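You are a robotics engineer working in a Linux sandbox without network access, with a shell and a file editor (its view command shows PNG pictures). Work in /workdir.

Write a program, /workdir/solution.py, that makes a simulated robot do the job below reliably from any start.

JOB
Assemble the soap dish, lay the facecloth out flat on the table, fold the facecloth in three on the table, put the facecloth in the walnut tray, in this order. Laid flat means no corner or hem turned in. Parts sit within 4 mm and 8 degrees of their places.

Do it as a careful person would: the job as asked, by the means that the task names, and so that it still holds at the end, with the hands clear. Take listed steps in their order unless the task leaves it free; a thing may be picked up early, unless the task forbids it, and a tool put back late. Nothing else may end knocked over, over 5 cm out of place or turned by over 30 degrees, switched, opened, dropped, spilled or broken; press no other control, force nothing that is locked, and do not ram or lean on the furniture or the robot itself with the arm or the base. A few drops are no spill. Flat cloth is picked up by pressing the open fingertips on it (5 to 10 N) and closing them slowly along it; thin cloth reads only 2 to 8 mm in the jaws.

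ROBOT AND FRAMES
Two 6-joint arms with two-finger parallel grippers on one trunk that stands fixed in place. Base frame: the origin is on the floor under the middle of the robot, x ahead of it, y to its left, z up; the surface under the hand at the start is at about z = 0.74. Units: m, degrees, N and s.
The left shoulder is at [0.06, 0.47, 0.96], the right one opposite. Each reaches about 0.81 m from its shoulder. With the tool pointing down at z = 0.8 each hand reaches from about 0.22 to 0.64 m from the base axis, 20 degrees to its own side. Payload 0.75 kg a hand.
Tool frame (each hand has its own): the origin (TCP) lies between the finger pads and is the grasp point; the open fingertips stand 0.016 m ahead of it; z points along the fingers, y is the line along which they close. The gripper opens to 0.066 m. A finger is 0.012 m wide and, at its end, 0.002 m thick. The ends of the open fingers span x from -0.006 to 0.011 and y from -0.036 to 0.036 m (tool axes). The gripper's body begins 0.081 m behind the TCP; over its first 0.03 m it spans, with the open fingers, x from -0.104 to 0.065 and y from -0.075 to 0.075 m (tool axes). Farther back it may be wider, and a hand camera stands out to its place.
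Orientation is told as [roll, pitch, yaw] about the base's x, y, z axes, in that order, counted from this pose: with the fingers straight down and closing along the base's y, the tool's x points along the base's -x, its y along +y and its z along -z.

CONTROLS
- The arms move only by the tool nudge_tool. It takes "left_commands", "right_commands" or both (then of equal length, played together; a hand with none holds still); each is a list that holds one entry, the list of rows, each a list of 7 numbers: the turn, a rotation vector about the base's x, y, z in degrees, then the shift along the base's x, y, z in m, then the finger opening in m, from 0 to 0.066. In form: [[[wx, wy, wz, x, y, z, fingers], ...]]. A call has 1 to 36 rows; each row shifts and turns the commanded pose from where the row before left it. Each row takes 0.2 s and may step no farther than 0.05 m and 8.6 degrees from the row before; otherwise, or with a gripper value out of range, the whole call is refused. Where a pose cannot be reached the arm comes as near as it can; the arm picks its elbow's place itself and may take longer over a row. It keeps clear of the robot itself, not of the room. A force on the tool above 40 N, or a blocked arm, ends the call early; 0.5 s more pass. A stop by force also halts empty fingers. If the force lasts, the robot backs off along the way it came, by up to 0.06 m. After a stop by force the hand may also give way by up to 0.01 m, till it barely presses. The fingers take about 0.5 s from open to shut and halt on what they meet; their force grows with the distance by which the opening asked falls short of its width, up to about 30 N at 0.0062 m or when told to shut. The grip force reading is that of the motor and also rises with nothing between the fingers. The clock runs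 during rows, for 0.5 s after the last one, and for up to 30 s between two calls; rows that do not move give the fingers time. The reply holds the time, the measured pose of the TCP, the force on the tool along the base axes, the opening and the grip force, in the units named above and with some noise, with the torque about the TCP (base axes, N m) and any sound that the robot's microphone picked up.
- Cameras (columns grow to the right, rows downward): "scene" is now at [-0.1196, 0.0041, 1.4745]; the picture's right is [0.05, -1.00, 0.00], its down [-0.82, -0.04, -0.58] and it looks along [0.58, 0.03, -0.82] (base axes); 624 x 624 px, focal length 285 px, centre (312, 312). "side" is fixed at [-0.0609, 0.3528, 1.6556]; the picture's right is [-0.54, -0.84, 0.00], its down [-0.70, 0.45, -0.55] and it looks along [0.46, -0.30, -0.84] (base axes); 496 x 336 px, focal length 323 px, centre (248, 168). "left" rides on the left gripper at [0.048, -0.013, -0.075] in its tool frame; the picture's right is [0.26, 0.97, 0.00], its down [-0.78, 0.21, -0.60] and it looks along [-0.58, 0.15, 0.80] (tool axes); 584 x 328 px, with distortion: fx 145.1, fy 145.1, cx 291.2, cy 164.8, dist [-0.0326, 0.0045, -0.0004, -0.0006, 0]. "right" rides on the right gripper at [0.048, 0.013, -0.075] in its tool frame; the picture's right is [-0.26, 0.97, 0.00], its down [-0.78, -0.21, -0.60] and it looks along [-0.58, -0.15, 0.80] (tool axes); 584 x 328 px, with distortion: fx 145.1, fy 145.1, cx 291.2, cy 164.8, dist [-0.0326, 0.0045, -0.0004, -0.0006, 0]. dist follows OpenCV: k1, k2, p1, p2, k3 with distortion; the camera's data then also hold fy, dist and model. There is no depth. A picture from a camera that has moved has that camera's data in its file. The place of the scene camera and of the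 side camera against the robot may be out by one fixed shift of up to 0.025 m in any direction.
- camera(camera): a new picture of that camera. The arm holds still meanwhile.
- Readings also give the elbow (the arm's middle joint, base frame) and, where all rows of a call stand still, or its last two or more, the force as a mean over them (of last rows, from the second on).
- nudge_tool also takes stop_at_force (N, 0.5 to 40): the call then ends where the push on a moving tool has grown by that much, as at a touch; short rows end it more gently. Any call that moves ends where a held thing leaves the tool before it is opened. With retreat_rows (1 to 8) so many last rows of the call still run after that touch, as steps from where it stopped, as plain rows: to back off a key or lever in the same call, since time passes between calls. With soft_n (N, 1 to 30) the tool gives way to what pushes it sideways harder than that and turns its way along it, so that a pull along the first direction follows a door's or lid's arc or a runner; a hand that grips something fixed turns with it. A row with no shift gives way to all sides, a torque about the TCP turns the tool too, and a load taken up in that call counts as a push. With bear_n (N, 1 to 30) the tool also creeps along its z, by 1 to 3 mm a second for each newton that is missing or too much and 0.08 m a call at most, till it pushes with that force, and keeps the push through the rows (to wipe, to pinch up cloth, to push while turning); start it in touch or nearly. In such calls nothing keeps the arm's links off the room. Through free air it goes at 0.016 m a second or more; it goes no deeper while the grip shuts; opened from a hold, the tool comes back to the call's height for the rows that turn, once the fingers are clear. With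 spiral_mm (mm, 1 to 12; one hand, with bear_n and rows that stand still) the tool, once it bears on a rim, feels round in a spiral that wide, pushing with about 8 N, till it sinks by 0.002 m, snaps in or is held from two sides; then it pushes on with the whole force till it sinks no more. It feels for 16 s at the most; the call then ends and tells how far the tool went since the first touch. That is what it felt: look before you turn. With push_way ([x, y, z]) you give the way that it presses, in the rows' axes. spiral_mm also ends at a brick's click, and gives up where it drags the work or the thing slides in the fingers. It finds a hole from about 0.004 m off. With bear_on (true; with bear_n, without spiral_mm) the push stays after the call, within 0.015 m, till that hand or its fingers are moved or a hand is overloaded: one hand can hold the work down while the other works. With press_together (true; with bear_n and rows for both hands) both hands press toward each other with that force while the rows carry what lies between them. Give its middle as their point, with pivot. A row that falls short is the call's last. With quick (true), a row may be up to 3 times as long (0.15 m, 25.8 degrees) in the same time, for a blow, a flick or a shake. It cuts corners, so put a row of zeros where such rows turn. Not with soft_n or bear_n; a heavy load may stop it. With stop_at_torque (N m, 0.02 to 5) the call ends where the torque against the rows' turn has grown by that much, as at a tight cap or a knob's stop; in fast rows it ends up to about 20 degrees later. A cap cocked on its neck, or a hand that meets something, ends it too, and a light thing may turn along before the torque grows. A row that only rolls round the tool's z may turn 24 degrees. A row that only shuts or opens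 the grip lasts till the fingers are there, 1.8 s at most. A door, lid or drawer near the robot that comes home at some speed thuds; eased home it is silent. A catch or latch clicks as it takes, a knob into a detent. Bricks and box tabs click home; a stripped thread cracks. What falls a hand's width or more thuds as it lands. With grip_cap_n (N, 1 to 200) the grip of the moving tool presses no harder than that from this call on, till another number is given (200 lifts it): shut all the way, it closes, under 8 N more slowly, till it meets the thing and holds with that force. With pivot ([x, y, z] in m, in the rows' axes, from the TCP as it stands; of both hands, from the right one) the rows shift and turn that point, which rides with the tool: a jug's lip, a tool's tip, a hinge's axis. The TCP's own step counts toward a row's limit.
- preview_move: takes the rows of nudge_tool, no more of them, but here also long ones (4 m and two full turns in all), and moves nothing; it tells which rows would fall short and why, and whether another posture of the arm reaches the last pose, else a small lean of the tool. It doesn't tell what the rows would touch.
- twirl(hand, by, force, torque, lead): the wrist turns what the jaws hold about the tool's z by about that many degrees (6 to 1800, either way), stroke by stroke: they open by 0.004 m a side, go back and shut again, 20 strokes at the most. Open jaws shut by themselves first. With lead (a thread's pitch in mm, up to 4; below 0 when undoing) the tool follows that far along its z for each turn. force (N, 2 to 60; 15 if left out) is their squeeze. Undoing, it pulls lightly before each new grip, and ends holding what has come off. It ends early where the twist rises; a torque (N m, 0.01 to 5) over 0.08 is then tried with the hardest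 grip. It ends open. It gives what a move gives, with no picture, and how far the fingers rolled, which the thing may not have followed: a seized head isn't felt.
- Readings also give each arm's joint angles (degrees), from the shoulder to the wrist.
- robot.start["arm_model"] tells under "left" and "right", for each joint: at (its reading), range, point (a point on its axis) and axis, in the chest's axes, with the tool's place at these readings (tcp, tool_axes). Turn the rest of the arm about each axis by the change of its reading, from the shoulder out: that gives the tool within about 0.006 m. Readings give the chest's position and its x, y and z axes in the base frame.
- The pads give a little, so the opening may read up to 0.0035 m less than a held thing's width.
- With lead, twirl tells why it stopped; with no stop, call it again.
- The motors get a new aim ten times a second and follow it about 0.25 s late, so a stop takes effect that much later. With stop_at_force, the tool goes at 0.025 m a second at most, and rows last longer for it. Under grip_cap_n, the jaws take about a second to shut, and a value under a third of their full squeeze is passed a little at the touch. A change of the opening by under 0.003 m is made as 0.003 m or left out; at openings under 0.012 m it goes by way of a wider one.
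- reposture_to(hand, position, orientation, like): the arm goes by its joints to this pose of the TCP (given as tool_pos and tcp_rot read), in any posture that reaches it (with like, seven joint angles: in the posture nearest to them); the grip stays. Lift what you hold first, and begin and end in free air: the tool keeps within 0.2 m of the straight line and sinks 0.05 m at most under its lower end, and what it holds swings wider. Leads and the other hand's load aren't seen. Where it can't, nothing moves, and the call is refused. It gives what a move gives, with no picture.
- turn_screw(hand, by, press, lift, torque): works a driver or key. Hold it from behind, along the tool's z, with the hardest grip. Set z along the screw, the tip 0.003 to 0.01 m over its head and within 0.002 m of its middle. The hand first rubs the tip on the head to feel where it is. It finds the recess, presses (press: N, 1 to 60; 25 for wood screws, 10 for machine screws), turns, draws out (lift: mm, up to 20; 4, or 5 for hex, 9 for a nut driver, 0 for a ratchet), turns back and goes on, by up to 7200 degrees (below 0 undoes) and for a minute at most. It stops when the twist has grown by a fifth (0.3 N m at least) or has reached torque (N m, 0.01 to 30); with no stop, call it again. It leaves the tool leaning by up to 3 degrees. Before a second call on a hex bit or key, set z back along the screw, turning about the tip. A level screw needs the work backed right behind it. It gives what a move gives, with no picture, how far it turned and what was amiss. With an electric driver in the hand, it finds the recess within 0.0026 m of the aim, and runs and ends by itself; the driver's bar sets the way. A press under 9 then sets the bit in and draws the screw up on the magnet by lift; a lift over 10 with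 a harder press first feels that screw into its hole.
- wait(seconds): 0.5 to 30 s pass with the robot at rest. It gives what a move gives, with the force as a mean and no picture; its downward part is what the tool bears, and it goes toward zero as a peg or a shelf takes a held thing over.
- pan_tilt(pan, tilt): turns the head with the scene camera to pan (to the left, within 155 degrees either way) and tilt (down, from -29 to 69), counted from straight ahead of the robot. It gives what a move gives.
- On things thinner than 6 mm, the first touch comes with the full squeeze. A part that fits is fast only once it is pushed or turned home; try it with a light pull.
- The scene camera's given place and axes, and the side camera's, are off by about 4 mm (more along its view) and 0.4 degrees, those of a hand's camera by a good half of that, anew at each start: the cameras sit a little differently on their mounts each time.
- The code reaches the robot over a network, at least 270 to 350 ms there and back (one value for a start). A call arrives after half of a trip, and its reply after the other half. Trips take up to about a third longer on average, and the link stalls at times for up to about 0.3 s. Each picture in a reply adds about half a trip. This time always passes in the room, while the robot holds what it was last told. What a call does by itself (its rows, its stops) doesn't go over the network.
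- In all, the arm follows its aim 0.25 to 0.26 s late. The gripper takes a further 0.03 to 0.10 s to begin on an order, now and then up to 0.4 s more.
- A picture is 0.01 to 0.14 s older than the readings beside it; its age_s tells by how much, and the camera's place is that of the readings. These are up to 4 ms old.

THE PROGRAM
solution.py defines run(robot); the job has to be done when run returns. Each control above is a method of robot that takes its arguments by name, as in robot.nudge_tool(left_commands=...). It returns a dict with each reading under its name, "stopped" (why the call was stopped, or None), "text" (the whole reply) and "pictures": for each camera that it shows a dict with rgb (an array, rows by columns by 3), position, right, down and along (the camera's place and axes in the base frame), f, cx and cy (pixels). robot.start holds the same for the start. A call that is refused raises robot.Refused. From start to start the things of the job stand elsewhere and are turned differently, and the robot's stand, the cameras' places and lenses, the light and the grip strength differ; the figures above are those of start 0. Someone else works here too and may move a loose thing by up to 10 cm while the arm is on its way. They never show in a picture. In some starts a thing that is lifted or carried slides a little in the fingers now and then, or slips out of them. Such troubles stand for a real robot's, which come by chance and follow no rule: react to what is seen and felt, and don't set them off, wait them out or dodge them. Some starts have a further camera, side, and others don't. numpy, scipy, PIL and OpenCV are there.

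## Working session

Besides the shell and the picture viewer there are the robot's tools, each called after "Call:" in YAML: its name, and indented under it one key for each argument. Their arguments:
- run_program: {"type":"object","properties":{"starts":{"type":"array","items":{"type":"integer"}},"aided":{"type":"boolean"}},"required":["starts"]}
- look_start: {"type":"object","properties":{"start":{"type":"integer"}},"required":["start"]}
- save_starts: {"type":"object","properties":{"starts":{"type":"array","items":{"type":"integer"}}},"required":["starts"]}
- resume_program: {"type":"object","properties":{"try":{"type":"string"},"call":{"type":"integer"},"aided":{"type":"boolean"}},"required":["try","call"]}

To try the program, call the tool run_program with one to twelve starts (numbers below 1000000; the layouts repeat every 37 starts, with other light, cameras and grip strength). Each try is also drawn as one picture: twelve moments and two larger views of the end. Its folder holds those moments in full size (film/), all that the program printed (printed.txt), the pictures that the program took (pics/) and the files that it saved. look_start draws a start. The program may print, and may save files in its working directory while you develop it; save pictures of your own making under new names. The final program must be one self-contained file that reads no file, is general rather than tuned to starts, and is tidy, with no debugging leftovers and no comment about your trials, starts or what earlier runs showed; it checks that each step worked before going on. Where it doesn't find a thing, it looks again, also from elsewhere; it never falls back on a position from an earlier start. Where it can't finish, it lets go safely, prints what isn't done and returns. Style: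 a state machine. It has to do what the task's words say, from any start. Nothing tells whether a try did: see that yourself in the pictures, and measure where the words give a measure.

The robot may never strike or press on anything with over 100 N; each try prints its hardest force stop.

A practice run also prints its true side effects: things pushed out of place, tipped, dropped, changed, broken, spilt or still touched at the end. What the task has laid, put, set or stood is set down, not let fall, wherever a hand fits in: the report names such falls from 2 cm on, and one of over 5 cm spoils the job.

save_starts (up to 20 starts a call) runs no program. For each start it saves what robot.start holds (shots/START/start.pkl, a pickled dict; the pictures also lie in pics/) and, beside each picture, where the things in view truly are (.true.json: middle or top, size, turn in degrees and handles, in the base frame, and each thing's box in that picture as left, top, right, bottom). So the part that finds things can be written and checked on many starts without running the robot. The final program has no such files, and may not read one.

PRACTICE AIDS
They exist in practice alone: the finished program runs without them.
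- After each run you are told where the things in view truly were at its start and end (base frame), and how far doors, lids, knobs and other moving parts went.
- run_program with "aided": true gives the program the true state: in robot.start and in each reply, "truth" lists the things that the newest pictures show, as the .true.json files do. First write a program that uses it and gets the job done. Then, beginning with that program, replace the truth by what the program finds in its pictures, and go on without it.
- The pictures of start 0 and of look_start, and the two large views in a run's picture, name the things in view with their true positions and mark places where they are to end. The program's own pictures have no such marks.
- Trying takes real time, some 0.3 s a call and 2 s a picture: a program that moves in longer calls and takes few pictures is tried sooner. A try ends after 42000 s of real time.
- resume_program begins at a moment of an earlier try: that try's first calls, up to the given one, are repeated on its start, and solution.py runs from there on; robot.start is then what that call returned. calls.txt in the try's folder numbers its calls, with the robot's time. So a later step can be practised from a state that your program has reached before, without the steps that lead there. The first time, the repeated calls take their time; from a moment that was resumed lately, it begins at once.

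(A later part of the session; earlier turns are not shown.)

```bash
cd /workdir; sed -n 420,860p /tmp/s.py
```

```text
class Bar(Shape):
    """The soap, told by its pink alone."""

    def profile(self, colours, wood):
        return np.maximum(np.log(colours) @ MIX @ self.tell, -0.05)


class Fingertips:
    """The edges of the open fingers near their tips, in the tool's axes."""

    @staticmethod
    def profile(colours, wood):
        return -(colours / colours.max(1, keepdims=True)).mean(-1)

    @staticmethod
    def outline(eye):
        far, near = np.array([-0.0006, 0.0324, 0.015]), np.array([0.0094, 0.0326, 0.015])
        lines = [(far, near, (0, 0, 1), np.linspace(0.3, 0.7, 4)),
                 (far, (-0.0122, 0.0355, -0.02), (-1, 0, 0), np.linspace(0.1, 0.8, 8)),
                 (near, (0.0112, 0.048, -0.004), (1, 0, 0), np.linspace(0.15, 0.8, 8))]
        rows = [(mirror * (start + share * (end - start)), mirror * unit(end - start), outward)
                for mirror in np.array([[1, 1, 1], [1, -1, 1]]) for start, end, outward, shares in lines for share in shares]
        return *np.moveaxis(np.array(rows), 1, 0), np.ones(len(rows))


SHAPES = {
    "fingertips": Fingertips,
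    "dish": Shape((0.1177, 0.0694, 0.0183), WHITE, (1.0, 0.0, -0.6), 0.012, 0.001, 0.002),
    "rack": Slats((0.105, 0.058, 0.0203), (215, 190, 130), (0.8, 0.0, 0.6), 0.0, grounds=(GREY, WOOD, WHITE)),
    "soap": Bar((0.0745, 0.0463, 0.024), (232, 170, 175), (0.0, 1.0, -0.6), 0.009, 0.0057),
    "grey tray": Shape((0.150, 0.290, 0.013), GREY, (0.0, -0.4, -0.8), 0.02, 0.001, 0.003, (WOOD,)),
    "walnut tray": Shape((0.348, 0.188, 0.025), (110, 75, 58), (-0.5, 0.9, -0.5), 0.025, 0.002, 0.001, (WOOD,)),
}


class Thing:
    """A shape at a place: `foot` is the middle of its underside, `axes` its own axes as columns."""

    def __init__(self, name, foot, axes):
        self.name, self.shape = name, SHAPES[name]
        self.foot, self.axes = np.array(foot, float), axes

    @property
    def yaw(self):
        return wrap(heading(self.axes[:, 0]), 180)

    @property
    def tilt(self):
        return float(np.degrees(np.arccos(min(abs(self.axes[2, 2]), 1.0))))

    @property
    def top(self):
        return self.foot + self.shape.size[2] * self.axes[:, 2]

    def level(self, z):
        return Thing(self.name, at(self.foot, z), rot_z(self.yaw))

    def moved(self, by):
        """The thing moved by x, y, yaw and, if they are given, by z, roll and pitch."""
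        x, y, yaw, z, roll, pitch = np.r_[by, np.zeros(6 - len(by))]
        return Thing(self.name, self.foot + [x, y, z], turn([roll, pitch, yaw]) @ self.axes)

    def within(self, origin, axes):
        """The same thing told in another frame."""
        return Thing(self.name, (self.foot - origin) @ axes, axes.T @ self.axes)

    def out_of(self, origin, axes):
        return Thing(self.name, origin + axes @ self.foot, axes @ self.axes)

    def corners(self, margin=0.0):
        half = self.shape.size[:2] / 2 + margin
        return self.foot[:2] + (np.array([[1, 1], [-1, 1], [-1, -1], [1, -1]]) * half) @ self.axes[:2, :2].T

    def distance(self, places):
        """How far places on the table lie outside its footprint."""
        own = np.abs((np.asarray(places)[..., :2] - self.foot[:2]) @ self.axes[:2, :2])
        beyond = own - self.shape.size[:2] / 2 + self.shape.corner
        return np.linalg.norm(np.maximum(beyond, 0), axis=-1) + np.minimum(beyond.max(-1), 0) - self.shape.corner


def search(view, name, foot_z, centre, reach, yaws=range(-90, 90, 6)):
    """Best match of a shape's pattern within `reach` of a place: (likeness up to 1, Thing)."""
    shape = SHAPES[name]
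    grain = 0.002 if shape.size[0] * shape.size[1] < 0.02 else 0.005
    half = np.round((shape.size[:2] / 2 + 5 * grain) / grain).astype(int)
    x, y = np.meshgrid(*[np.arange(-h, h + 1) * grain for h in half], indexing="ij")
    patterns = [shades(cv2.GaussianBlur(shape.pattern(x, y, g).astype(np.float32), (0, 0), 0.9)) for g in shape.grounds]
    whole = Plan(centre, reach + np.linalg.norm(half) * grain, grain)
    pixels = whole.pixels(view, foot_z + 0.8 * shape.size[2])
    clear = view.sample(view.clear, pixels)[..., None]
    seen = view.sample(view.shades, pixels)
    filled = np.where((clear > 0.9) & (whole.grid()[..., :1] < FARTHEST), seen, shades(shape.grounds[0]))
    best = (-1.0, None)
    for yaw in yaws:
        plan = Plan(centre, whole.middle * grain, grain, yaw)
        spin = cv2.getRotationMatrix2D((whole.middle,) * 2, -yaw, 1.0)
        image = cv2.warpAffine(filled, spin, filled.shape[:2], borderMode=cv2.BORDER_REPLICATE)
        span = int(reach / grain)
        low = whole.middle - span - half
        image = image[low[0]:image.shape[0] - low[0], low[1]:image.shape[1] - low[1]]
        mean = cv2.blur(image, tuple(2 * half[::-1] + 1))
        spread = np.sqrt(np.maximum(cv2.blur(image * image, tuple(2 * half[::-1] + 1)) - mean * mean, 0).sum(2))
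        spread = spread[half[0]:-half[0], half[1]:-half[1]]
        off_table = plan.beyond(low + half, spread.shape)
        for pattern in patterns:
            contrast = np.sqrt(pattern.var((0, 1)).sum())
            likeness = cv2.matchTemplate(image, pattern, cv2.TM_CCOEFF_NORMED) * np.minimum(spread / (0.6 * contrast), 1)
            hue = (mean[half[0]:-half[0], half[1]:-half[1]] - pattern.mean((0, 1)))[..., 1:]
            likeness -= np.maximum(np.linalg.norm(hue, axis=2) - 0.35, 0) + off_table
            cell = np.unravel_index(np.argmax(likeness), likeness.shape)
            if likeness[cell] > best[0]:
                best = (float(likeness[cell]), Thing(name, at(plan.places(low + half + cell), foot_z), rot_z(yaw)))
    return best


def search_tray(view, name, centre, reach):
    """Where a tray's footprint covers most of its colour, with bare table round it: (likeness, Thing)."""
    size, grain = SHAPES[name].size, 0.005
    plan = Plan(centre, reach + 0.23, grain)
    pixels = plan.pixels(view, TABLE + 0.7 * size[2])
    light, red, yellow = np.moveaxis(view.sample(view.shades, pixels) - view.wood, -1, 0)
    if name == "walnut tray":
        tray, other = (light < -0.25) & (red > 0.08) & (red - yellow > 0.15), (light > -0.22) & (red > -0.7)
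    else:
        tray, other = (yellow < -0.27) & (light > -0.75) & (red > -0.7), (yellow > -0.2) & (light > -1.0)
    votes = (tray.astype(np.float32) - other) * (view.sample(view.clear, pixels) > 0.9) * (plan.grid()[..., 0] < FARTHEST)
    best = (-1.0, None)
    for yaw in range(-90, 90, 3):
        outside = (np.abs(Plan((0, 0), 0.23, grain, -yaw).grid()) - size[:2] / 2).max(-1)
        inner, ring = outside < 0, (outside >= 0) & (outside < 0.025)
        likeness = cv2.matchTemplate(votes, np.float32(0.65 * inner / inner.sum() - 0.35 * ring / ring.sum()), cv2.TM_CCORR)
        likeness -= plan.beyond(len(inner) // 2, likeness.shape)
        cell = np.array(np.unravel_index(np.argmax(likeness), likeness.shape))
        if likeness.max() > best[0]:
            best = (float(likeness.max()), Thing(name, at(plan.places(cell + len(inner) // 2), TABLE), rot_z(yaw)))
    return best


def find_edges(view, thing, span):
    """Where the picture has an edge within `span` pixels of each point of a thing's outline.

    Returns the points (in the thing's axes), the edges' pixels, their normals and their weights."""
    points, tangents, outward, weights = thing.shape.outline((view.eye - thing.foot) @ thing.axes)
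    place = lambda p: view.pixels(thing.foot + p @ thing.axes.T)
    pixels = place(points)
    along = place(points + 0.001 * tangents) - pixels
    normals = along[:, ::-1] * [1, -1] / np.maximum(np.linalg.norm(along, axis=1, keepdims=True), 1e-9)
    normals *= np.where(np.einsum("ij,ij->i", normals, place(points + 0.001 * outward) - pixels) < 0, -1, 1)[:, None]
    offsets = np.arange(-span - 1.5, span + 1.51, 0.5)
    lines = pixels[:, None] + offsets[:, None] * normals[:, None]
    side = normals[:, None, ::-1] * [1, -1]
    colours = 12 + sum(view.sample(view.rgb, lines + k * side) for k in (-1, 0, 1)) / 3
    profile = thing.shape.profile(colours, view.wood)
    fall = profile[:, :-4] - profile[:, 4:]
    offsets = offsets[2:-2]
    peak = 1 + np.argmax((fall * np.exp(-0.5 * (offsets / span) ** 2))[:, 1:-1], axis=1)
    rows = np.arange(len(peak))
    before, height, after = (fall[rows, peak + k] for k in (-1, 0, 1))
    shift = offsets[peak] + 0.25 * np.clip((after - before) / np.maximum(2 * height - before - after, 1e-6), -2, 2)
    clear = view.sample(view.clear, lines)[rows, peak + 2] * view.sample(view.clear, pixels[:, None])[:, 0] > 0.99
    weights = weights * np.clip(height / 0.15, 0, 1) * (height > 0.05)
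    keep = clear & (weights > 0)
    return points[keep], (pixels + shift[:, None] * normals)[keep], normals[keep], weights[keep]


def fit(model, spread, spans=(8, 5, 3, 2), known=None):
    """Fits numbers, each 0 give or take its `spread`, so that outlines meet the pictures' edges.

    model(numbers) gives a list of (view, eye, camera axes, thing); `known` edges of theirs are met first.
    Returns the numbers and, for each of that list, its edges and the share of its outline that met them."""
    spread = np.asarray(spread, float)
    numbers = np.zeros(len(spread))

    def misses(x):
        return [np.einsum("ij,ij->i", view.pixels(t.foot + points @ t.axes.T, eye, axes) - pixels, normals)
                for (view, eye, axes, t), (points, pixels, normals, _) in zip(model(x * spread), edges)]

    for span, edges in [(s, known) for s in (60, 20, 6) if known] + [(s, None) for s in spans]:
        edges = edges or [find_edges(view.posed(eye, axes), t, span) for view, eye, axes, t in model(numbers * spread)]
        weights = np.concatenate([e[3] for e in edges])
        now = np.concatenate(misses(numbers))
        slopes = np.stack([np.concatenate(misses(numbers + 1e-3 * e)) - now for e in np.eye(len(spread))], 1) / 1e-3
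        change = np.zeros(len(spread))
        for scale in np.geomspace(span, span / 3, 6):
            trust = 0.5 * weights / (1 + ((now + slopes @ change) / scale) ** 2) ** 2
            normal = slopes.T @ (slopes * trust[:, None]) + np.eye(len(spread))
            change = -np.linalg.solve(normal, slopes.T @ (trust * now) + numbers)
        numbers = numbers + change
    shares = [float(edge[3][np.abs(miss) < 1.0].sum() / t.shape.outline((eye - t.foot) @ t.axes)[3].sum())
              for (_, eye, _, t), miss, edge in zip(model(numbers * spread), misses(numbers), edges)]
    return numbers * spread, edges, shares


def refine(view, thing, spread=(0.006, 0.006, 5.0), spans=(6, 4, 2)):
    """Fits a thing to a picture: (share of its outline that was met, Thing, edges)."""
    by, edges, shares = fit(lambda x: [(view, view.eye, view.axes, thing.moved(x))], spread, spans)
    return shares[0], thing.moved(by), edges[0]


# ---------------------------------------------------------------- the cameras and the arms' errors

PARTS = ("dish", "rack", "soap")
TRAYS = ("grey tray", "walnut tray")
TRAY_FLOOR = TABLE + 0.006
ASIDE = {h: (SHOULDER[h] + [0.2, side * 0.22, 0.09], pointing(side * 20)) for h, side in zip(HANDS, (1, -1))}
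JOINT_SPREAD = [1.5, 0.8, 1.0, 3.0, 2.0, 3.0]
MOUNT_SPREAD = {"scene": [0.015] * 3 + [0.4] * 3, "left": [0.0004] * 3 + [0.23] * 3, "right": [0.0004] * 3 + [0.23] * 3}


def viewpoint(hand, target, distance, yaw, lean=0.0, toward=180.0):
    """A pose from which the hand's camera sees `target` clear of the fingers, as near as the arm gets."""
    for _ in range(40):
        tool = pointing(yaw, lean, toward)
        position = target - tool @ [0.048 - 0.1 * distance, 0.0, distance - 0.075]
        if reachable(hand, position, tool):
            break
        outward = lean * way(toward) + 3 * way(heading(target - SHOULDER[hand]))
        lean, toward = np.linalg.norm(outward), heading(outward)
    return position, tool


def camera_pose(view, mounts, offsets):
    eye, axes = mounts[view.camera]
    if view.camera not in HANDS:
        return eye, axes
    position, tool = forward(view.camera, view.joints + offsets[view.camera])[:2]
    return position + tool @ eye, axes @ tool.T


def nudged(pose, by):
    return pose[0] + by[:3], pose[1] @ turn(by[3:])


class Eyes:
    """Takes pictures and gives each the place that its camera truly had."""

    def __init__(self, arms):
        self.arms = arms
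        views = {camera: View(arms.robot.start["pictures"][camera]) for camera in MOUNT_SPREAD}
        self.mounts = {"scene": (views["scene"].eye, views["scene"].axes)}
        self.given_mounts = {}
        for hand in HANDS:
            position, tool = arms.pose(hand)
            self.given_mounts[hand] = self.mounts[hand] = ((views[hand].eye - position) @ tool, views[hand].axes @ tool)

    def look(self, camera):
        return self.view(camera, self.arms.robot.camera(camera=camera)["pictures"][camera])

    def view(self, camera, picture):
        view = View(picture)
        view.camera = camera
        if camera in HANDS:
            eye, axes = self.given_mounts[camera]
            tool = view.axes.T @ axes
            view.joints = inverse(camera, view.eye - tool @ eye, tool)
            view.hide_fingers()
        view.eye, view.axes = camera_pose(view, self.mounts, self.arms.offsets)
        return view

    def measure_mount(self, hand, views):
        """Finds a hand camera's true place on its tool from where it sees the open fingertips."""
        eye, axes = self.given_mounts[hand]
        tips = Thing("fingertips", np.zeros(3), np.eye(3))
        bare = [copy.copy(view) for view in views]
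        for view in bare:
            view.clear = np.ones_like(view.clear)
        shift, _, shares = fit(lambda x: [(v, eye + x, axes, tips) for v in bare], [0.003] * 3, (12, 8, 5, 3, 2))
        if max(shares) > 0.5:
            self.mounts[hand] = (eye + shift, axes)

    def calibrate(self, views, things):
        """Finds the errors of both arms and of the scene camera with which all pictures show the same things.

        Returns the things where they truly are, and for each camera how much of them it met."""
        for hand in HANDS:
            self.measure_mount(hand, [view for view in views if view.camera == hand])
        seen = []
        for view in views:
            view.eye, view.axes = camera_pose(view, self.mounts, self.arms.offsets)
            for thing in filter(view.shows, things.values()):
                found = find(view, thing.name, thing.foot, 0.08)
                if found:
                    found = found.moved([0, 0, 180 * (found.axes[:, 0] @ thing.axes[:, 0] < 0)])
                    share, _, edges = refine_from_afar(view, found)
                    if share > 0.35:
                        seen.append((view, thing.name, edges))
        spread = np.r_[JOINT_SPREAD * 2, np.ravel(list(MOUNT_SPREAD.values())), [0.05, 0.05, 10.0] * len(things),
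                       ([0.0003] * 3 + [0.06] * 3) * len(views)]

        def unpack(x):
            joints, mounts, moves, plays = np.split(x, np.cumsum([12, 18, 3 * len(things)]))
            return ({c: nudged(self.mounts[c], by) for c, by in zip(MOUNT_SPREAD, mounts.reshape(-1, 6))},
                    dict(zip(HANDS, joints.reshape(-1, 6))),
                    {n: things[n].moved(by) for n, by in zip(things, moves.reshape(-1, 3))}, plays.reshape(-1, 6))

        def model(x):
            mounts, offsets, placed, plays = unpack(x)
            poses = {view: nudged(camera_pose(view, mounts, offsets), play) for view, play in zip(views, plays)}
            return [(view, *poses[view], placed[name]) for view, name, _ in seen]

        if not seen:
            return things, dict.fromkeys(MOUNT_SPREAD, 0.0)
        numbers, _, shares = fit(model, spread, (3, 2), [edges for _, _, edges in seen])
        self.mounts, self.arms.offsets, placed, _ = unpack(numbers)
        return placed, {c: sum(s for (view, _, _), s in zip(seen, shares) if view.camera == c) for c in MOUNT_SPREAD}


def refine_from_afar(view, thing):
    """Fits a thing to a picture whose camera may not be quite where it is thought to be."""
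    tilts = [0.008, 4.0, 4.0] if view.camera in HANDS else [0.012, 0.4, 0.4]
    return refine(view, thing, [0.01, 0.01, 4.0] + tilts, (8, 6, 4, 2))


def find(view, name, centre, reach, foot_z=TRAY_FLOOR, sure=0.72):
    """Roughly where a picture shows a thing, judged by its colours and by its outline, or None."""
    likeness, thing = search_tray(view, name, centre, reach) if name in TRAYS else search(view, name, foot_z, centre, reach)
    if thing is None or name in TRAYS:
        return thing if likeness > 0.4 else None
    return thing if likeness + 0.5 * refine_from_afar(view, thing)[0] > sure else None


# ---------------------------------------------------------------- the cloth in a picture

LONG, SHORT = 0.32, 0.28
CLOTH_TOP = TABLE + 0.003


def cross(a, b):
    return a[..., 0] * b[..., 1] - a[..., 1] * b[..., 0]


def between(a, b, share):
    return a + share * (b - a)


class Tip:
    """A point of the cloth's outline where it turns: its place, its angle and the heading into the cloth."""

    def __init__(self, place, angle, inward, blunt=0.0, thickness=0.0):
        self.place, self.angle, self.inward, self.blunt, self.thickness = place, angle, inward, blunt, thickness

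    def moved_to(self, place):
        return Tip(place, self.angle, self.inward, self.blunt, self.thickness)

    def doubt(self):
        """Under 1 for what looks like a flat corner of the cloth."""
        return ((self.angle - 92) / 14) ** 2 + (max(self.blunt - 0.004, 0) / 0.003) ** 2


class Outline:
    """The cloth's outline on a level, as points STEP apart that run round it against the clock."""
    STEP = 0.002

    def __init__(self, view, points):
        self.view = view
        if cross(points, np.roll(points, -1, 0)).sum() < 0:
            points = points[::-1]
        points = np.vstack([points, points[:1]])
        run = np.r_[0, np.cumsum(np.linalg.norm(np.diff(points, axis=0), axis=1))]
        self.points = np.stack([np.interp(np.arange(0, run[-1], self.STEP), run, p) for p in points.T], 1)
        self.area = cross(self.points, np.roll(self.points, -1, 0)).sum() / 2

    def stretch(self, first, last):
        return self.points[np.arange(first, last + 1) % len(self.points)]

    def tips(self):
        ahead, back = (np.roll(self.points, k, 0) - self.points for k in (-12, 12))
        angles = np.degrees(np.arctan2(cross(ahead, back), (ahead * back).sum(1))) % 360
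        tips = []
        for i in np.flatnonzero((angles == ndimage.minimum_filter1d(angles, 21, mode="wrap")) & (angles < 150)):
            lines = []
            for side in (self.stretch(i + 3, i + 17), self.stretch(i - 17, i - 3)):
                along = np.linalg.svd(side - side.mean(0))[2][0]
                lines.append((side.mean(0), along * np.sign(along @ (side.mean(0) - self.points[i]))))
            (p, u), (q, v) = lines
            angle = np.degrees(np.arctan2(cross(u, v), u @ v)) % 360
            meet = p + u * cross(q - p, v) / max(cross(u, v), 0.1)
            blunt = np.linalg.norm(self.stretch(i - 5, i + 5) - meet, axis=1).min()
            place = meet if blunt < 0.006 else self.points[i]
            tips.append(Tip(place, angle, heading(u) + angle / 2, blunt))
        return tips

    def rectangle(self, along):
        """Its four sharpest tips, if it fills them: near left, far left, far right, near right, seen along a heading."""
        tips = sorted(sorted(self.tips(), key=Tip.doubt)[:4], key=lambda t: (along - t.inward) % 360)
        if len(tips) < 4:
            return None
        corners = np.array([t.place for t in tips])
        spanned = cross(corners[2] - corners[0], corners[1] - corners[3]) / 2
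        return tips if abs(self.area / max(spanned, 1e-6) - 1) < 0.08 else None

    def unevenness(self, corners):
        """The strongest light or shade between four corners, as a ridge or a rolled hem makes it."""
        near_left, far_left, far_right, near_right = (tip.place for tip in corners)
        u, w = (share[..., None] for share in np.meshgrid(*[np.linspace(0.05, 0.95, 64)] * 2))
        places = between(between(near_left, far_left, u), between(near_right, far_right, u), w)
        light = self.view.sample(self.view.shades, self.view.pixels(np.dstack([places, CLOTH_TOP + 0 * u])))[..., 0]
        terms = np.dstack([u**i * w**j for i in range(3) for j in range(3 - i)])
        trend = terms @ np.linalg.lstsq(terms.reshape(-1, 6), light.ravel(), rcond=None)[0]
        return np.abs(cv2.GaussianBlur(light - trend, (0, 0), 1.5)).max()

    def flaw(self, corners):
        """Under 1 if the cloth lies flat between these corners. A rolled far hem looks shorter, wider and shaded."""
        left, far, right, near = sides(corners)
        return max((LONG + 0.003 - min(left, right)) / 0.005, (max(left, right) - LONG) / 0.02,
                   (SHORT - 0.005 - min(far, near)) / 0.008, (max(far, near) - SHORT + 0.001) / 0.004,
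                   max(tip.doubt() for tip in corners) / 1.5, (self.unevenness(corners) - 0.05) / 0.04)

    def strip(self):
        """The middles of both ends of the smallest box round it, and that box's length and width."""
        a, b, c, d = cv2.boxPoints(cv2.minAreaRect(np.float32(self.points * 1000))).astype(float) / 1000
        ends = max(((a + b) / 2, (c + d) / 2), ((b + c) / 2, (d + a) / 2), key=lambda e: np.linalg.norm(e[0] - e[1]))
        return ends, *sorted((np.linalg.norm(a - b), np.linalg.norm(b - c)), reverse=True)

    def folded_in_three(self, slack=0.0):
        _, length, width = self.strip()
        return (abs(length - SHORT - 0.005) < 0.022 + slack and 0.3 * LONG < width < 0.42 * LONG + slack
                and self.area > (0.85 - 2 * slack) * length * width)


def sides(tips):
    """The lengths of a rectangle's left, far, right and near side."""
    corners = np.array([t.place for t in tips])
    return np.linalg.norm(np.roll(corners, -1, 0) - corners, axis=1)


def greenness(view):
    """Near 0 on the table and on blue, under 0.2 on grey or white, but about 0.6 on the cloth."""
    light = cv2.GaussianBlur(view.rgb, (0, 0), 0.5) / np.exp(view.wood @ np.linalg.inv(MIX)).astype(np.float32)
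    red, green, blue = np.moveaxis(light, -1, 0)
    return (green - red) / np.maximum(green, 0.2) * (blue < 2.1 * green)


def find_cloth(view, z=CLOTH_TOP):
    """The Outline of the largest patch of the cloth's colour on the table, or None."""
    green = greenness(view)
    x, y, _ = view.on_level(np.indices(green.shape)[::-1].reshape(2, -1).T, z).T.reshape(3, *green.shape)
    labels, count = ndimage.label((green > 0.38) & (x > 0.1) & (x < FARTHEST + 0.1) & (np.abs(y) < 0.8))
    sizes = np.bincount(labels.ravel())[1:]
    if not count or sizes.max() < 200:
```

```bash
cd /workdir; sed -n 860,1290p /tmp/s.py
```

```text
    if not count or sizes.max() < 200:
        return None
    near = cv2.dilate(np.uint8(labels == 1 + np.argmax(sizes)), np.ones((7, 7), np.uint8))
    fine = cv2.resize(green * near, None, fx=4, fy=4, interpolation=cv2.INTER_CUBIC) > 0.25
    cells = max(cv2.findContours(np.uint8(fine), cv2.RETR_EXTERNAL, cv2.CHAIN_APPROX_NONE)[0], key=len)[:, 0]
    pixels = ndimage.gaussian_filter1d((cells + 0.5) / 4 - 0.5, 2.0, axis=0, mode="wrap")
    return Outline(view, view.on_level(pixels, z)[:, :2])


def find_leaflet(view):
    """The places on the table that the white leaflet at the back stands on or hides."""
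    plan = Plan((0.7, 0.0), 0.7, 0.01)
    light, red, yellow = np.moveaxis(view.sample(view.shades, plan.pixels(view, TABLE)) - view.wood, -1, 0)
    grid = plan.grid()
    labels, count = ndimage.label((light > -0.15) & (yellow < -0.3) & (red > -0.7) & (np.abs(grid[..., 0] - 0.75) < 0.2))
    sizes = np.bincount(labels.ravel())[1:]
    return grid[np.isin(labels, 1 + np.flatnonzero(sizes > 30))] if count else np.zeros((0, 2))


# ---------------------------------------------------------------- finding the things on the table


class GiveUp(Exception):
    """The job can't be taken further."""


class Station:
    """The arms, the cameras and what is known of the things on the table."""

    def __init__(self, robot):
        self.arms = Arms(robot)
        self.eyes = Eyes(self.arms)
        self.things = {}
        self.leaflet = np.zeros((0, 2))

    def travel(self, goals, **options):
        """A move through free air, taken up again more slowly if it was stopped."""
        for step in (0.03, 0.02, 0.012):
            if self.arms.go(goals, step=step, **options):
                return True
        return False

    def find_things(self, view):
        """Adds the things that a picture shows and that aren't known yet."""
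        for name in ("soap", "dish", "rack") + TRAYS:
            near = [t.foot for t in self.things.values() if "walnut tray" not in (name, t.name)]
            if name not in self.things:
                thing = find(view, name, *((near[0], 0.28) if near else ((MIDDLE, 0.0), 0.65)))
                if thing:
                    self.things[name] = thing

    def look_round(self):
        """Finds things with the scene camera, and those that it misses with the hands' cameras."""
        self.travel(ASIDE, jaw=OPEN)
        scene = self.eyes.look("scene")
        self.find_things(scene)
        for hand, target in (("left", (0.28, 0.24)), ("right", (0.36, -0.36)), ("left", (0.3, 0.05))):
            if len(self.things) < len(PARTS + TRAYS):
                self.travel({**ASIDE, hand: viewpoint(hand, at(target, TABLE), 0.3, 0, 15)})
                self.find_things(self.eyes.look(hand))
        return scene

    def track(self, view, name):
        """Follows a tray that has been moved, and what is in it; whether it has."""
        known = self.things[name]
        share, found, _ = refine(view, search_tray(view, name, known.foot, 0.25)[1], (0.01, 0.01, 4.0), (8, 6, 4, 2))
        shift = max(np.linalg.norm(found.foot - known.foot), 0.003 * abs(wrap(found.yaw - known.yaw, 180)))
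        if shift < 0.008 or share < max(refine(view, known, (0.002, 0.002, 0.5), (3, 2))[0] + 0.1, 0.33):
            return False
        found = found.moved([0, 0, 180 * (found.axes[:, 0] @ known.axes[:, 0] < 0)])
        for other, thing in self.things.items():
            if other == name or known.distance(thing.foot) < 0:
                self.things[other] = thing.within(known.foot, known.axes).out_of(found.foot, found.axes)
        return True

    def tour(self):
        """Pictures of both trays from each hand, for the calibration."""
        grey, walnut = (self.things[name].foot for name in TRAYS)
        views = []
        for poses in ({"left": (grey, 0.28, -5, 12), "right": (walnut, 0.36, 0, 22)},
                      {"left": (grey, 0.22, -35, 15, 90), "right": (walnut, 0.30, -65, 10, -60)},
                      {"left": (walnut, 0.48, 0, 35, -90)}, {"right": (grey, 0.36, 0, 30, 90)}):
            self.travel({**ASIDE, **{hand: viewpoint(hand, *pose) for hand, pose in poses.items()}})
            views += [self.eyes.look(hand) for hand in poses]
        return views

    def survey(self):
        """Finds all rigid things and calibrates the arms and cameras on them; whether that worked."""
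        self.things = {}
        scene = self.look_round()
        if len(self.things) < len(PARTS + TRAYS):
            return False
        views = self.tour()
        self.travel(ASIDE)
        later = self.eyes.look("scene")
        for name, thing in self.things.items():
            before, after = (find(view, name, thing.foot, 0.12) for view in (scene, later))
            if before and (after is None or np.linalg.norm(before.foot - after.foot) > 0.008):
                return False
        self.things, met = self.eyes.calibrate([scene] + views, self.things)
        return min(met.values()) > 1.5


# ---------------------------------------------------------------- taking hold

PAD = np.array([0.0044, 0.0, FINGERTIP])    # the middle between the fingertips, in the tool's axes
DECK_FRONT, DECK_TOP = 0.195, 0.83
RIM = 0.008
PINCH_OUTSIDE = 0.007                       # how far beside the cloth the outer finger is set down
CORNERS = np.array([[-1, 1], [1, 1], [1, -1], [-1, -1]]) / 2      # near left, far left, far right, near right
SIGN = {"left": 1, "right": -1}


def hand_points(opening):
    """Points that the fingertips sweep as they shut, and on the outside of the fingers and the gripper's body."""
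    rings = [((-0.002, 0.011), y, FINGERTIP) for y in np.linspace(0, opening / 2 + 0.003, 5)]
    rings += [((-0.005, 0.011), opening / 2 + 0.009, 0.006), ((-0.008, 0.012), opening / 2 + 0.016, -0.004),
              ((-0.011, 0.013), opening / 2 + 0.02, -0.011), ((-0.015, 0.015), opening / 2 + 0.028, -0.025),
              ((0.04, 0.065), 0.03, -0.07), ((-0.04, 0.04), 0.075, -0.081), ((-0.104, 0.065), 0.04, -0.081)]
    return np.array([(x, sign * y, z) for xs, y, z in rings for x in xs for sign in (1, -1)])


def yaw_of(tool):
    """The yaw that the tool would have if it were set upright by the shortest way."""
    return heading(-(turn(lean_of(tool) * unit(np.cross(tool[:, 2], -UP))) @ tool)[:, 0])


def pinch_opening(tip):
    return 0.054 if tip.thickness else 0.04


def tips_at(hand, place, yaw):
    tool = reaching(hand, place + FINGERTIP * UP, yaw)
    return place - tool @ PAD, tool


class Handler(Station):
    """Knows where a hand fits, and pinches, carries and lets go of cloth."""
    unseen = np.zeros(2)        # the last tip that a hand's camera didn't show
    misses = 0                  # pinches in a row that took nothing

    def room(self, places):
        """How far places on the table are from the nearest tray."""
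        return np.minimum(*(self.things[name].distance(places) for name in TRAYS))

    def leaflet_room(self, places):
        if not len(self.leaflet):
            return np.full(np.shape(places)[:-1], 1.0)
        return spatial.cKDTree(self.leaflet).query(np.asarray(places)[..., :2])[0]

    def fits(self, position, tool, opening, but=(), margin=0.004):
        """Whether a hand in this pose is clear of the deck, the leaflet, the trays and what is on the grey one."""
        points = position + hand_points(opening) @ tool.T
        height = points[:, 2] - TABLE
        blocked = (points[:, 0] < DECK_FRONT) & (points[:, 2] < DECK_TOP)
        blocked |= self.leaflet_room(points) < 0.02 - 0.1 * height
        for name in self.things.keys() - but:
            thing = self.things[name]
            distance = thing.distance(points)
            over = distance < 0.003 if name != "walnut tray" else np.abs(distance + RIM / 2) < RIM / 2 + 0.003
            blocked |= over & (points[:, 2] < thing.top[2] + margin)
        return not blocked.any()

    def floor(self, place):
        return TRAY_FLOOR if self.things["walnut tray"].distance(place) < 0 else TABLE

    def pinch_pose(self, hand, tip):
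        """The best pose for pinching up a tip, one finger on the cloth and one beside it: (cost, pose or None)."""
        opening = pinch_opening(tip)
        spot = tip.place + (opening / 2 - PINCH_OUTSIDE) * way(tip.inward)
        spot = at(spot, self.floor(spot) + 0.003 + tip.thickness / 2)
        slant = turn(np.degrees(np.arcsin(tip.thickness / opening)) * at(way(tip.inward - 90), 0))
        outward = heading(spot - SHOULDER[hand])
        skews = (0,) if tip.thickness else (0, 15, -15, 30, -30, 45, -45)
        for cost, skew, lean in sorted(((k / 30) ** 2 + (n / 30) ** 2, k, n) for k in skews for n in range(0, 49, 4)):
            yaw = wrap(tip.inward - 90 + skew, 180)
            tool = slant @ pointing(yaw, lean, outward + wrap(yaw - outward, 180))
            position = spot - tool @ PAD
            if reachable(hand, position, tool) and self.fits(position, tool, opening):
                return cost, (position, tool)
        return np.inf, None

    def choose_place(self, width=SHORT):
        """The corners of a free place on the table for the flat cloth, where the hands reach them best."""
        own = CORNERS * [LONG + SHORT - width, width]
        rim = np.vstack([np.linspace(own[i - 1], own[i], 15, endpoint=False) for i in (1, 2, 3, 0)])
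        centres = Plan((0.44, -0.06), 0.16, 0.005).grid().reshape(-1, 1, 2)
        shoulders = np.array([SHOULDER[h][:2] for h in ("left", "left", "right", "right")])
        best = (np.inf, None)
        for yaw in range(-21, 40, 3):
            places = centres + rim @ rot_z(yaw)[:2, :2].T
            corners = places[:, ::15]
            room = np.minimum(self.room(places), self.things["walnut tray"].distance(places) - 0.015).min(1)
            reach = np.linalg.norm(corners - shoulders, axis=2).max(1)
            cost = reach + 4 * np.maximum(reach - 0.66, 0) - 2 * np.minimum(room, 0.04) - 6 * np.minimum(room, 0.02)
            cost += 10 * np.maximum(0.26 - corners[..., 0].min(1), 0) + 3 * np.maximum(corners[..., 0].max(1) - 0.63, 0)
            cost += 3 * np.maximum(0.11 - self.leaflet_room(corners[:, 1:3]).min(1), 0)
            if cost.min() < best[0]:
                best = (cost.min(), corners[cost.argmin()])
        return best[1]

    def tips(self, hand):
        position, tool = self.arms.pose(hand)
        return position + tool @ PAD

    def holds(self, hand):
        return self.arms.width(hand) > 0.0012

    def seen_from_hand(self, hand, tip):
        """Where the hand's camera shows a tip of the cloth, or None if it has gone."""
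        outline = find_cloth(self.eyes.look(hand), self.floor(tip.place) + 0.003 + tip.thickness)
        if outline is None:
            return None
        alike = [t.place for t in outline.tips() if not tip.thickness]
        for places, within in ((alike, 0.025), (outline.points if tip.doubt() > 2 else [], 0.015 + tip.thickness)):
            seen = min(places, key=lambda place: np.linalg.norm(place - tip.place), default=None)
            if seen is not None and np.linalg.norm(seen - tip.place) < within:
                return seen
        return None

    def pinch(self, tips):
        """Pinches up a tip of the cloth with each of these hands, if it is still there; whether all hold it."""
        self.misses += 1
        poses = {h: self.pinch_pose(h, tip)[1] for h, tip in tips.items()}
        opening = max(map(pinch_opening, tips.values()))
        if None in poses.values() or not self.travel({h: (p + 0.07 * UP, tool) for h, (p, tool) in poses.items()}, jaw=opening):
            return False
        for hand, tip in tips.items():
            seen = self.seen_from_hand(hand, tip)
            if seen is not None:
                poses[hand] = (poses[hand][0] + at(seen - tip.place, 0), poses[hand][1])
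            elif np.linalg.norm(tip.place - self.unseen) > 0.01:
                self.unseen = tip.place
                return False
            if not self.fits(*poses[hand], opening):
                poses[hand] = self.pinch_pose(hand, tip.moved_to(tip.place if seen is None else seen))[1]
                if poses[hand] is None:
                    return False
        self.arms.go({h: (p + 0.03 * UP, tool) for h, (p, tool) in poses.items()}, step=0.02)
        self.arms.go({h: (p + 0.006 * UP, tool) for h, (p, tool) in poses.items()}, step=0.012)
        return self.press_and_close(tips, opening)

    def press_and_close(self, hands, opening):
        self.arms.jaws(hands, opening, 5, bear_n=7)
        closing = [[0.0] * 6 + [w] for w in np.r_[np.arange(opening - 0.005, 0.013, -0.005), 0.0, 0.0]]
        if not self.arms.send(dict.fromkeys(hands, closing), bear_n=7):
            self.arms.jaws(hands, 0.0, 2)
        if not all(map(self.holds, hands)):
            return False
        self.misses = 0
        return True

    def carry(self, paths, **options):
        """paths: for each hand a list of (place of the fingertips, yaw). Whether all hands still hold the cloth.

        After a stop, hands that still hold it go on to the paths' ends."""
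        paths = {h: [tips_at(h, *stop) for stop in path] for h, path in paths.items()}
        for _ in range(3):
            if self.arms.follow(paths, **options) or not any(map(self.holds, paths)):
                break
            paths = {h: path[-1:] for h, path in paths.items()}
        return all(map(self.holds, paths))

    def let_go(self, hands, opening=0.03):
        self.arms.jaws(hands, opening, 2)
        self.arms.go({h: (self.arms.position(h) + max(TABLE + 0.1 - self.tips(h)[2], 0.0) * UP, self.arms.tool(h))
                      for h in hands}, step=0.015)


# ---------------------------------------------------------------- working the cloth

LOW = TABLE + 0.012
DRAG_HEIGHT = TABLE + 0.025
CLOTH_REACH = 0.68
STRIP_THICKNESS, HANG = 0.012, SHORT - 0.025
LAYING = [(-0.131, -0.007, 0.29), (-0.131, -0.007, 0.243), (-0.049, -0.003, 0.198), (0.009, 0.0, 0.148),
          (0.057, 0.002, 0.096), (0.089, 0.003, 0.048), (0.104, 0.004, 0.02)]       # from the middle of the tray's floor
BRUSH = 0.07                    # how far the hanging hem is drawn over the table, so that it trails
INSET = 0.013                   # how far inside the cloth's side the fingers hold a corner
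FLOP = 0.042                    # how far ahead of the fingers a carried corner comes to lie


class ClothWork(Handler):
    """Drags, spreads, folds and stows the cloth."""
    thin_grips = 0
    slipped = False             # whether the folded cloth left the fingers before it was laid down

    def look_at_cloth(self, z=CLOTH_TOP):
        """The cloth's outline, from the hands' cameras if the scene camera doesn't show it, or None."""
        self.travel(ASIDE)
        scene = self.eyes.look("scene")
        self.leaflet = find_leaflet(scene)
        for name in TRAYS:
            self.track(scene, name)
        outline = find_cloth(scene, z)
        for hand in HANDS:
            if outline is None:
                self.travel({hand: viewpoint(hand, at((MIDDLE, 0.25 * SIGN[hand]), TABLE), 0.3, 0, 15)})
                outline = find_cloth(self.eyes.look(hand), z)
                self.travel(ASIDE)
        return outline

    def best_pair(self, outline, avoid):
        """The two tips that most likely are neighbouring corners which the hands can take: (cost, tips by hand)."""
        tips = [t for t in outline.tips() if t.doubt() < 6]
        costs = {(h, t): self.pinch_pose(h, t)[0] for h in HANDS for t in tips}
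        best = (np.inf, None)
        for left in tips:
            for right in tips:
                line = left.place - right.place
                span = np.linalg.norm(line)
                if 0.17 < span < LONG + 0.02 and abs(wrap(heading(line) - 90)) < 110:
                    cost = left.doubt() + right.doubt() + 0.5 * (costs["left", left] + costs["right", right])
                    cost += max(SHORT - 0.02 - span, 0) / 0.02 + abs(wrap(heading(line) - 90)) / 90
                    cost += (span > SHORT + 0.015) * (6.0 if outline.area > 0.88 * LONG * SHORT else 2.0)
                    cost += abs(abs(wrap(left.inward - right.inward)) - 90) / 30
                    cost += 3.0 * all(np.linalg.norm(t.place - avoid, axis=1).min() < 0.08 for t in (left, right))
                    if cost < best[0]:
                        best = (cost, {"left": left, "right": right})
        return best

    def best_drag(self, outline, place):
        """The tip, the hand and the path by which the cloth is best drawn open toward a corner of its place."""
        best = (np.inf, None)
        for tip in outline.tips():
            for hand in HANDS:
                cost = min(tip.doubt(), 6) + 0.5 * self.pinch_pose(hand, tip)[0]
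                for corner in between(place, place.mean(0), 0.15):
                    path = [tip.place, corner]
                    via = between(place[1], place[2], 0.3) + 0.08 * unit(place[0] - place[1])
                    if self.things["grey tray"].distance(np.linspace(*path, 20)).min() < 0.12 and tip.place[1] > via[1] > corner[1]:
                        path.insert(1, via)
                    places = np.vstack([np.linspace(a, b, 12)[1:] for a, b in zip(path, path[1:])])
                    within = np.linalg.norm(places - SHOULDER[hand][:2], axis=1) < CLOTH_REACH
                    places = places[:np.argmin(np.r_[within, False])]
                    run = np.linalg.norm(places[-1] - tip.place) if len(places) else 0.0
                    if run > 0.05:
                        total = cost + (wrap(heading(places[0] - tip.place) - tip.inward - 180) / 45) ** 2 - 6 * run
                        if total < best[0]:
                            best = (total, (hand, tip, places))
        return best[1]

    def drag(self, hand, tip, places):
        start, yaw = self.tips(hand), yaw_of(self.arms.tool(hand))
        spin = np.clip(wrap(heading(places[-1] - places[max(len(places) - 4, 0)]) - tip.inward - 180), -45, 45)
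        stops = [(at(start, self.height_over(start)), yaw)]
        stops += [(at(p, self.height_over(p)), yaw + spin * k / len(places)) for k, p in enumerate(places) if k % 2]
        self.carry({hand: stops + [(at(places[-1], LOW), yaw + spin)]})

    def hang_out(self, hand):
        """Lifts what the hand holds till the cloth hangs, and lays it down slantwise across its place."""
        place, start, yaw = self.choose_place(), self.tips(hand), yaw_of(self.arms.tool(hand))
        first, last = between(place[[1, 3] if hand == "left" else [2, 0]], place.mean(0), 0.2)
        stops = [(start, 0.3), (first, 0.4), (between(first, last, 0.2), 0.3), (last, 0.04), (last, LOW - TABLE)]
        self.carry({hand: [(at(xy, TABLE + z), yaw * (k == 0)) for k, (xy, z) in enumerate(stops)]})

    def grab(self, outline):
        """Takes a heap as near its middle as the fingers fit; the hand that holds it, or None."""
        grid = Plan(outline.points.mean(0), 0.15, 0.01).grid().reshape(-1, 2)
        depths = [cv2.pointPolygonTest(np.float32(outline.points), tuple(spot), True) for spot in grid]
        for spot in grid[np.argsort(depths)[:-60:-1]]:
            hand = "left" if spot[1] > 0 else "right"
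            for yaw in (0, 45, -45, 90):
                position, tool = tips_at(hand, at(spot, self.floor(spot) + 0.003), yaw)
                if lean_of(tool) < 40 and self.fits(position, tool, 0.05):
                    self.travel({hand: (position + 0.12 * UP, tool)}, jaw=0.05)
                    self.arms.go({hand: (position + 0.02 * UP, tool)}, step=0.012, free=False, stop_at_force=15)
                    return hand if self.press_and_close([hand], 0.05) else None
        return None

    def loosen(self, outline, hang):
        """Opens the cloth further with one hand, by dragging it or by letting it hang."""
        drag = self.best_drag(outline, self.choose_place()) if self.misses < 2 else None
        if drag is None:
            self.misses = 0
            hand = self.grab(find_cloth(outline.view, TABLE + 0.025) or outline)
            if hand:
                self.hang_out(hand)
        else:
            hand, tip, places = drag
            held = self.pinch({hand: tip})
            if held and hang:
                self.hang_out(hand)
            elif held:
                self.drag(hand, tip, places)
        self.let_go(HANDS)

    def height_over(self, place):
        """How high the fingertips pass over a place when they drag the cloth."""
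        if self.things["grey tray"].distance(place) < 0.04:
            return TABLE + 0.08
        return DRAG_HEIGHT + 0.025 * (self.things["walnut tray"].distance(place) < 0.03)

    def spread(self, tips):
        """Lifts the cloth by two corners, lets it hang and lays it down toward the robot. Returns where they lie."""
        line = tips["left"].place - tips["right"].place
        width = LONG if np.linalg.norm(line) > SHORT + 0.015 else SHORT
        place = self.choose_place(width)
        if self.pinch(tips):
            along, across, near = unit(place[1] - place[0]), heading(place[0] - place[3]), between(place[0], place[3], 0.5)
            if way(tips["left"].inward) @ way(heading(line) - 90) < 0:
                near = near + 0.025 * along
            middle = between(tips["left"].place, tips["right"].place, 0.5)
            yaws = {h: yaw_of(self.arms.tool(h)) for h in HANDS}
            hang = LONG + SHORT - width - 0.02

            def stops(centre, z, share=1.0):
                spin = share * wrap(across - heading(line))
                span = between(np.linalg.norm(line) - 0.03, width - 0.03, share)
                return {h: (at(centre + SIGN[h] * span / 2 * way(heading(line) + spin), z), np.clip(yaws[h] + spin, -75, 75))
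                        for h in HANDS}

            brush = np.clip(self.leaflet_room(place[1:3]).min() - 0.03, 0.02, BRUSH)
            top = near + (hang + brush) * along
            rise = [stops(middle, TABLE + 0.06, 0.0)]
            rise += [stops(between(middle, top, k), TABLE + between(0.06, hang + 0.04, k), k) for k in (0.33, 0.67, 1.0)]
            fall = [stops(top, TABLE + hang + 0.015), stops(near + (hang - 0.01) * along, TABLE + hang - 0.02),
                    stops(near + 0.06 * along, TABLE + 0.045), stops(near + 0.025 * along, LOW)]
            for leg in (rise, fall):
                if any(map(self.holds, HANDS)):
                    self.carry({h: [stop[h] for stop in leg] for h in HANDS})
        self.let_go(HANDS)
        return place[[0, 3]]

    def fold(self, taken, opposite, share, floor):
        """Carries a left and a right corner a share of the way to the opposite ones and lays them on a floor."""
        if self.pinch(dict(zip(HANDS, taken))):
            goals = [between(start.place, end.place, share) for start, end in zip(taken, opposite)]
            paths = {}
            for hand, tip, goal, other in zip(HANDS, taken, goals, goals[::-1]):
                start, yaw = self.tips(hand)[:2], yaw_of(self.arms.tool(hand))
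```

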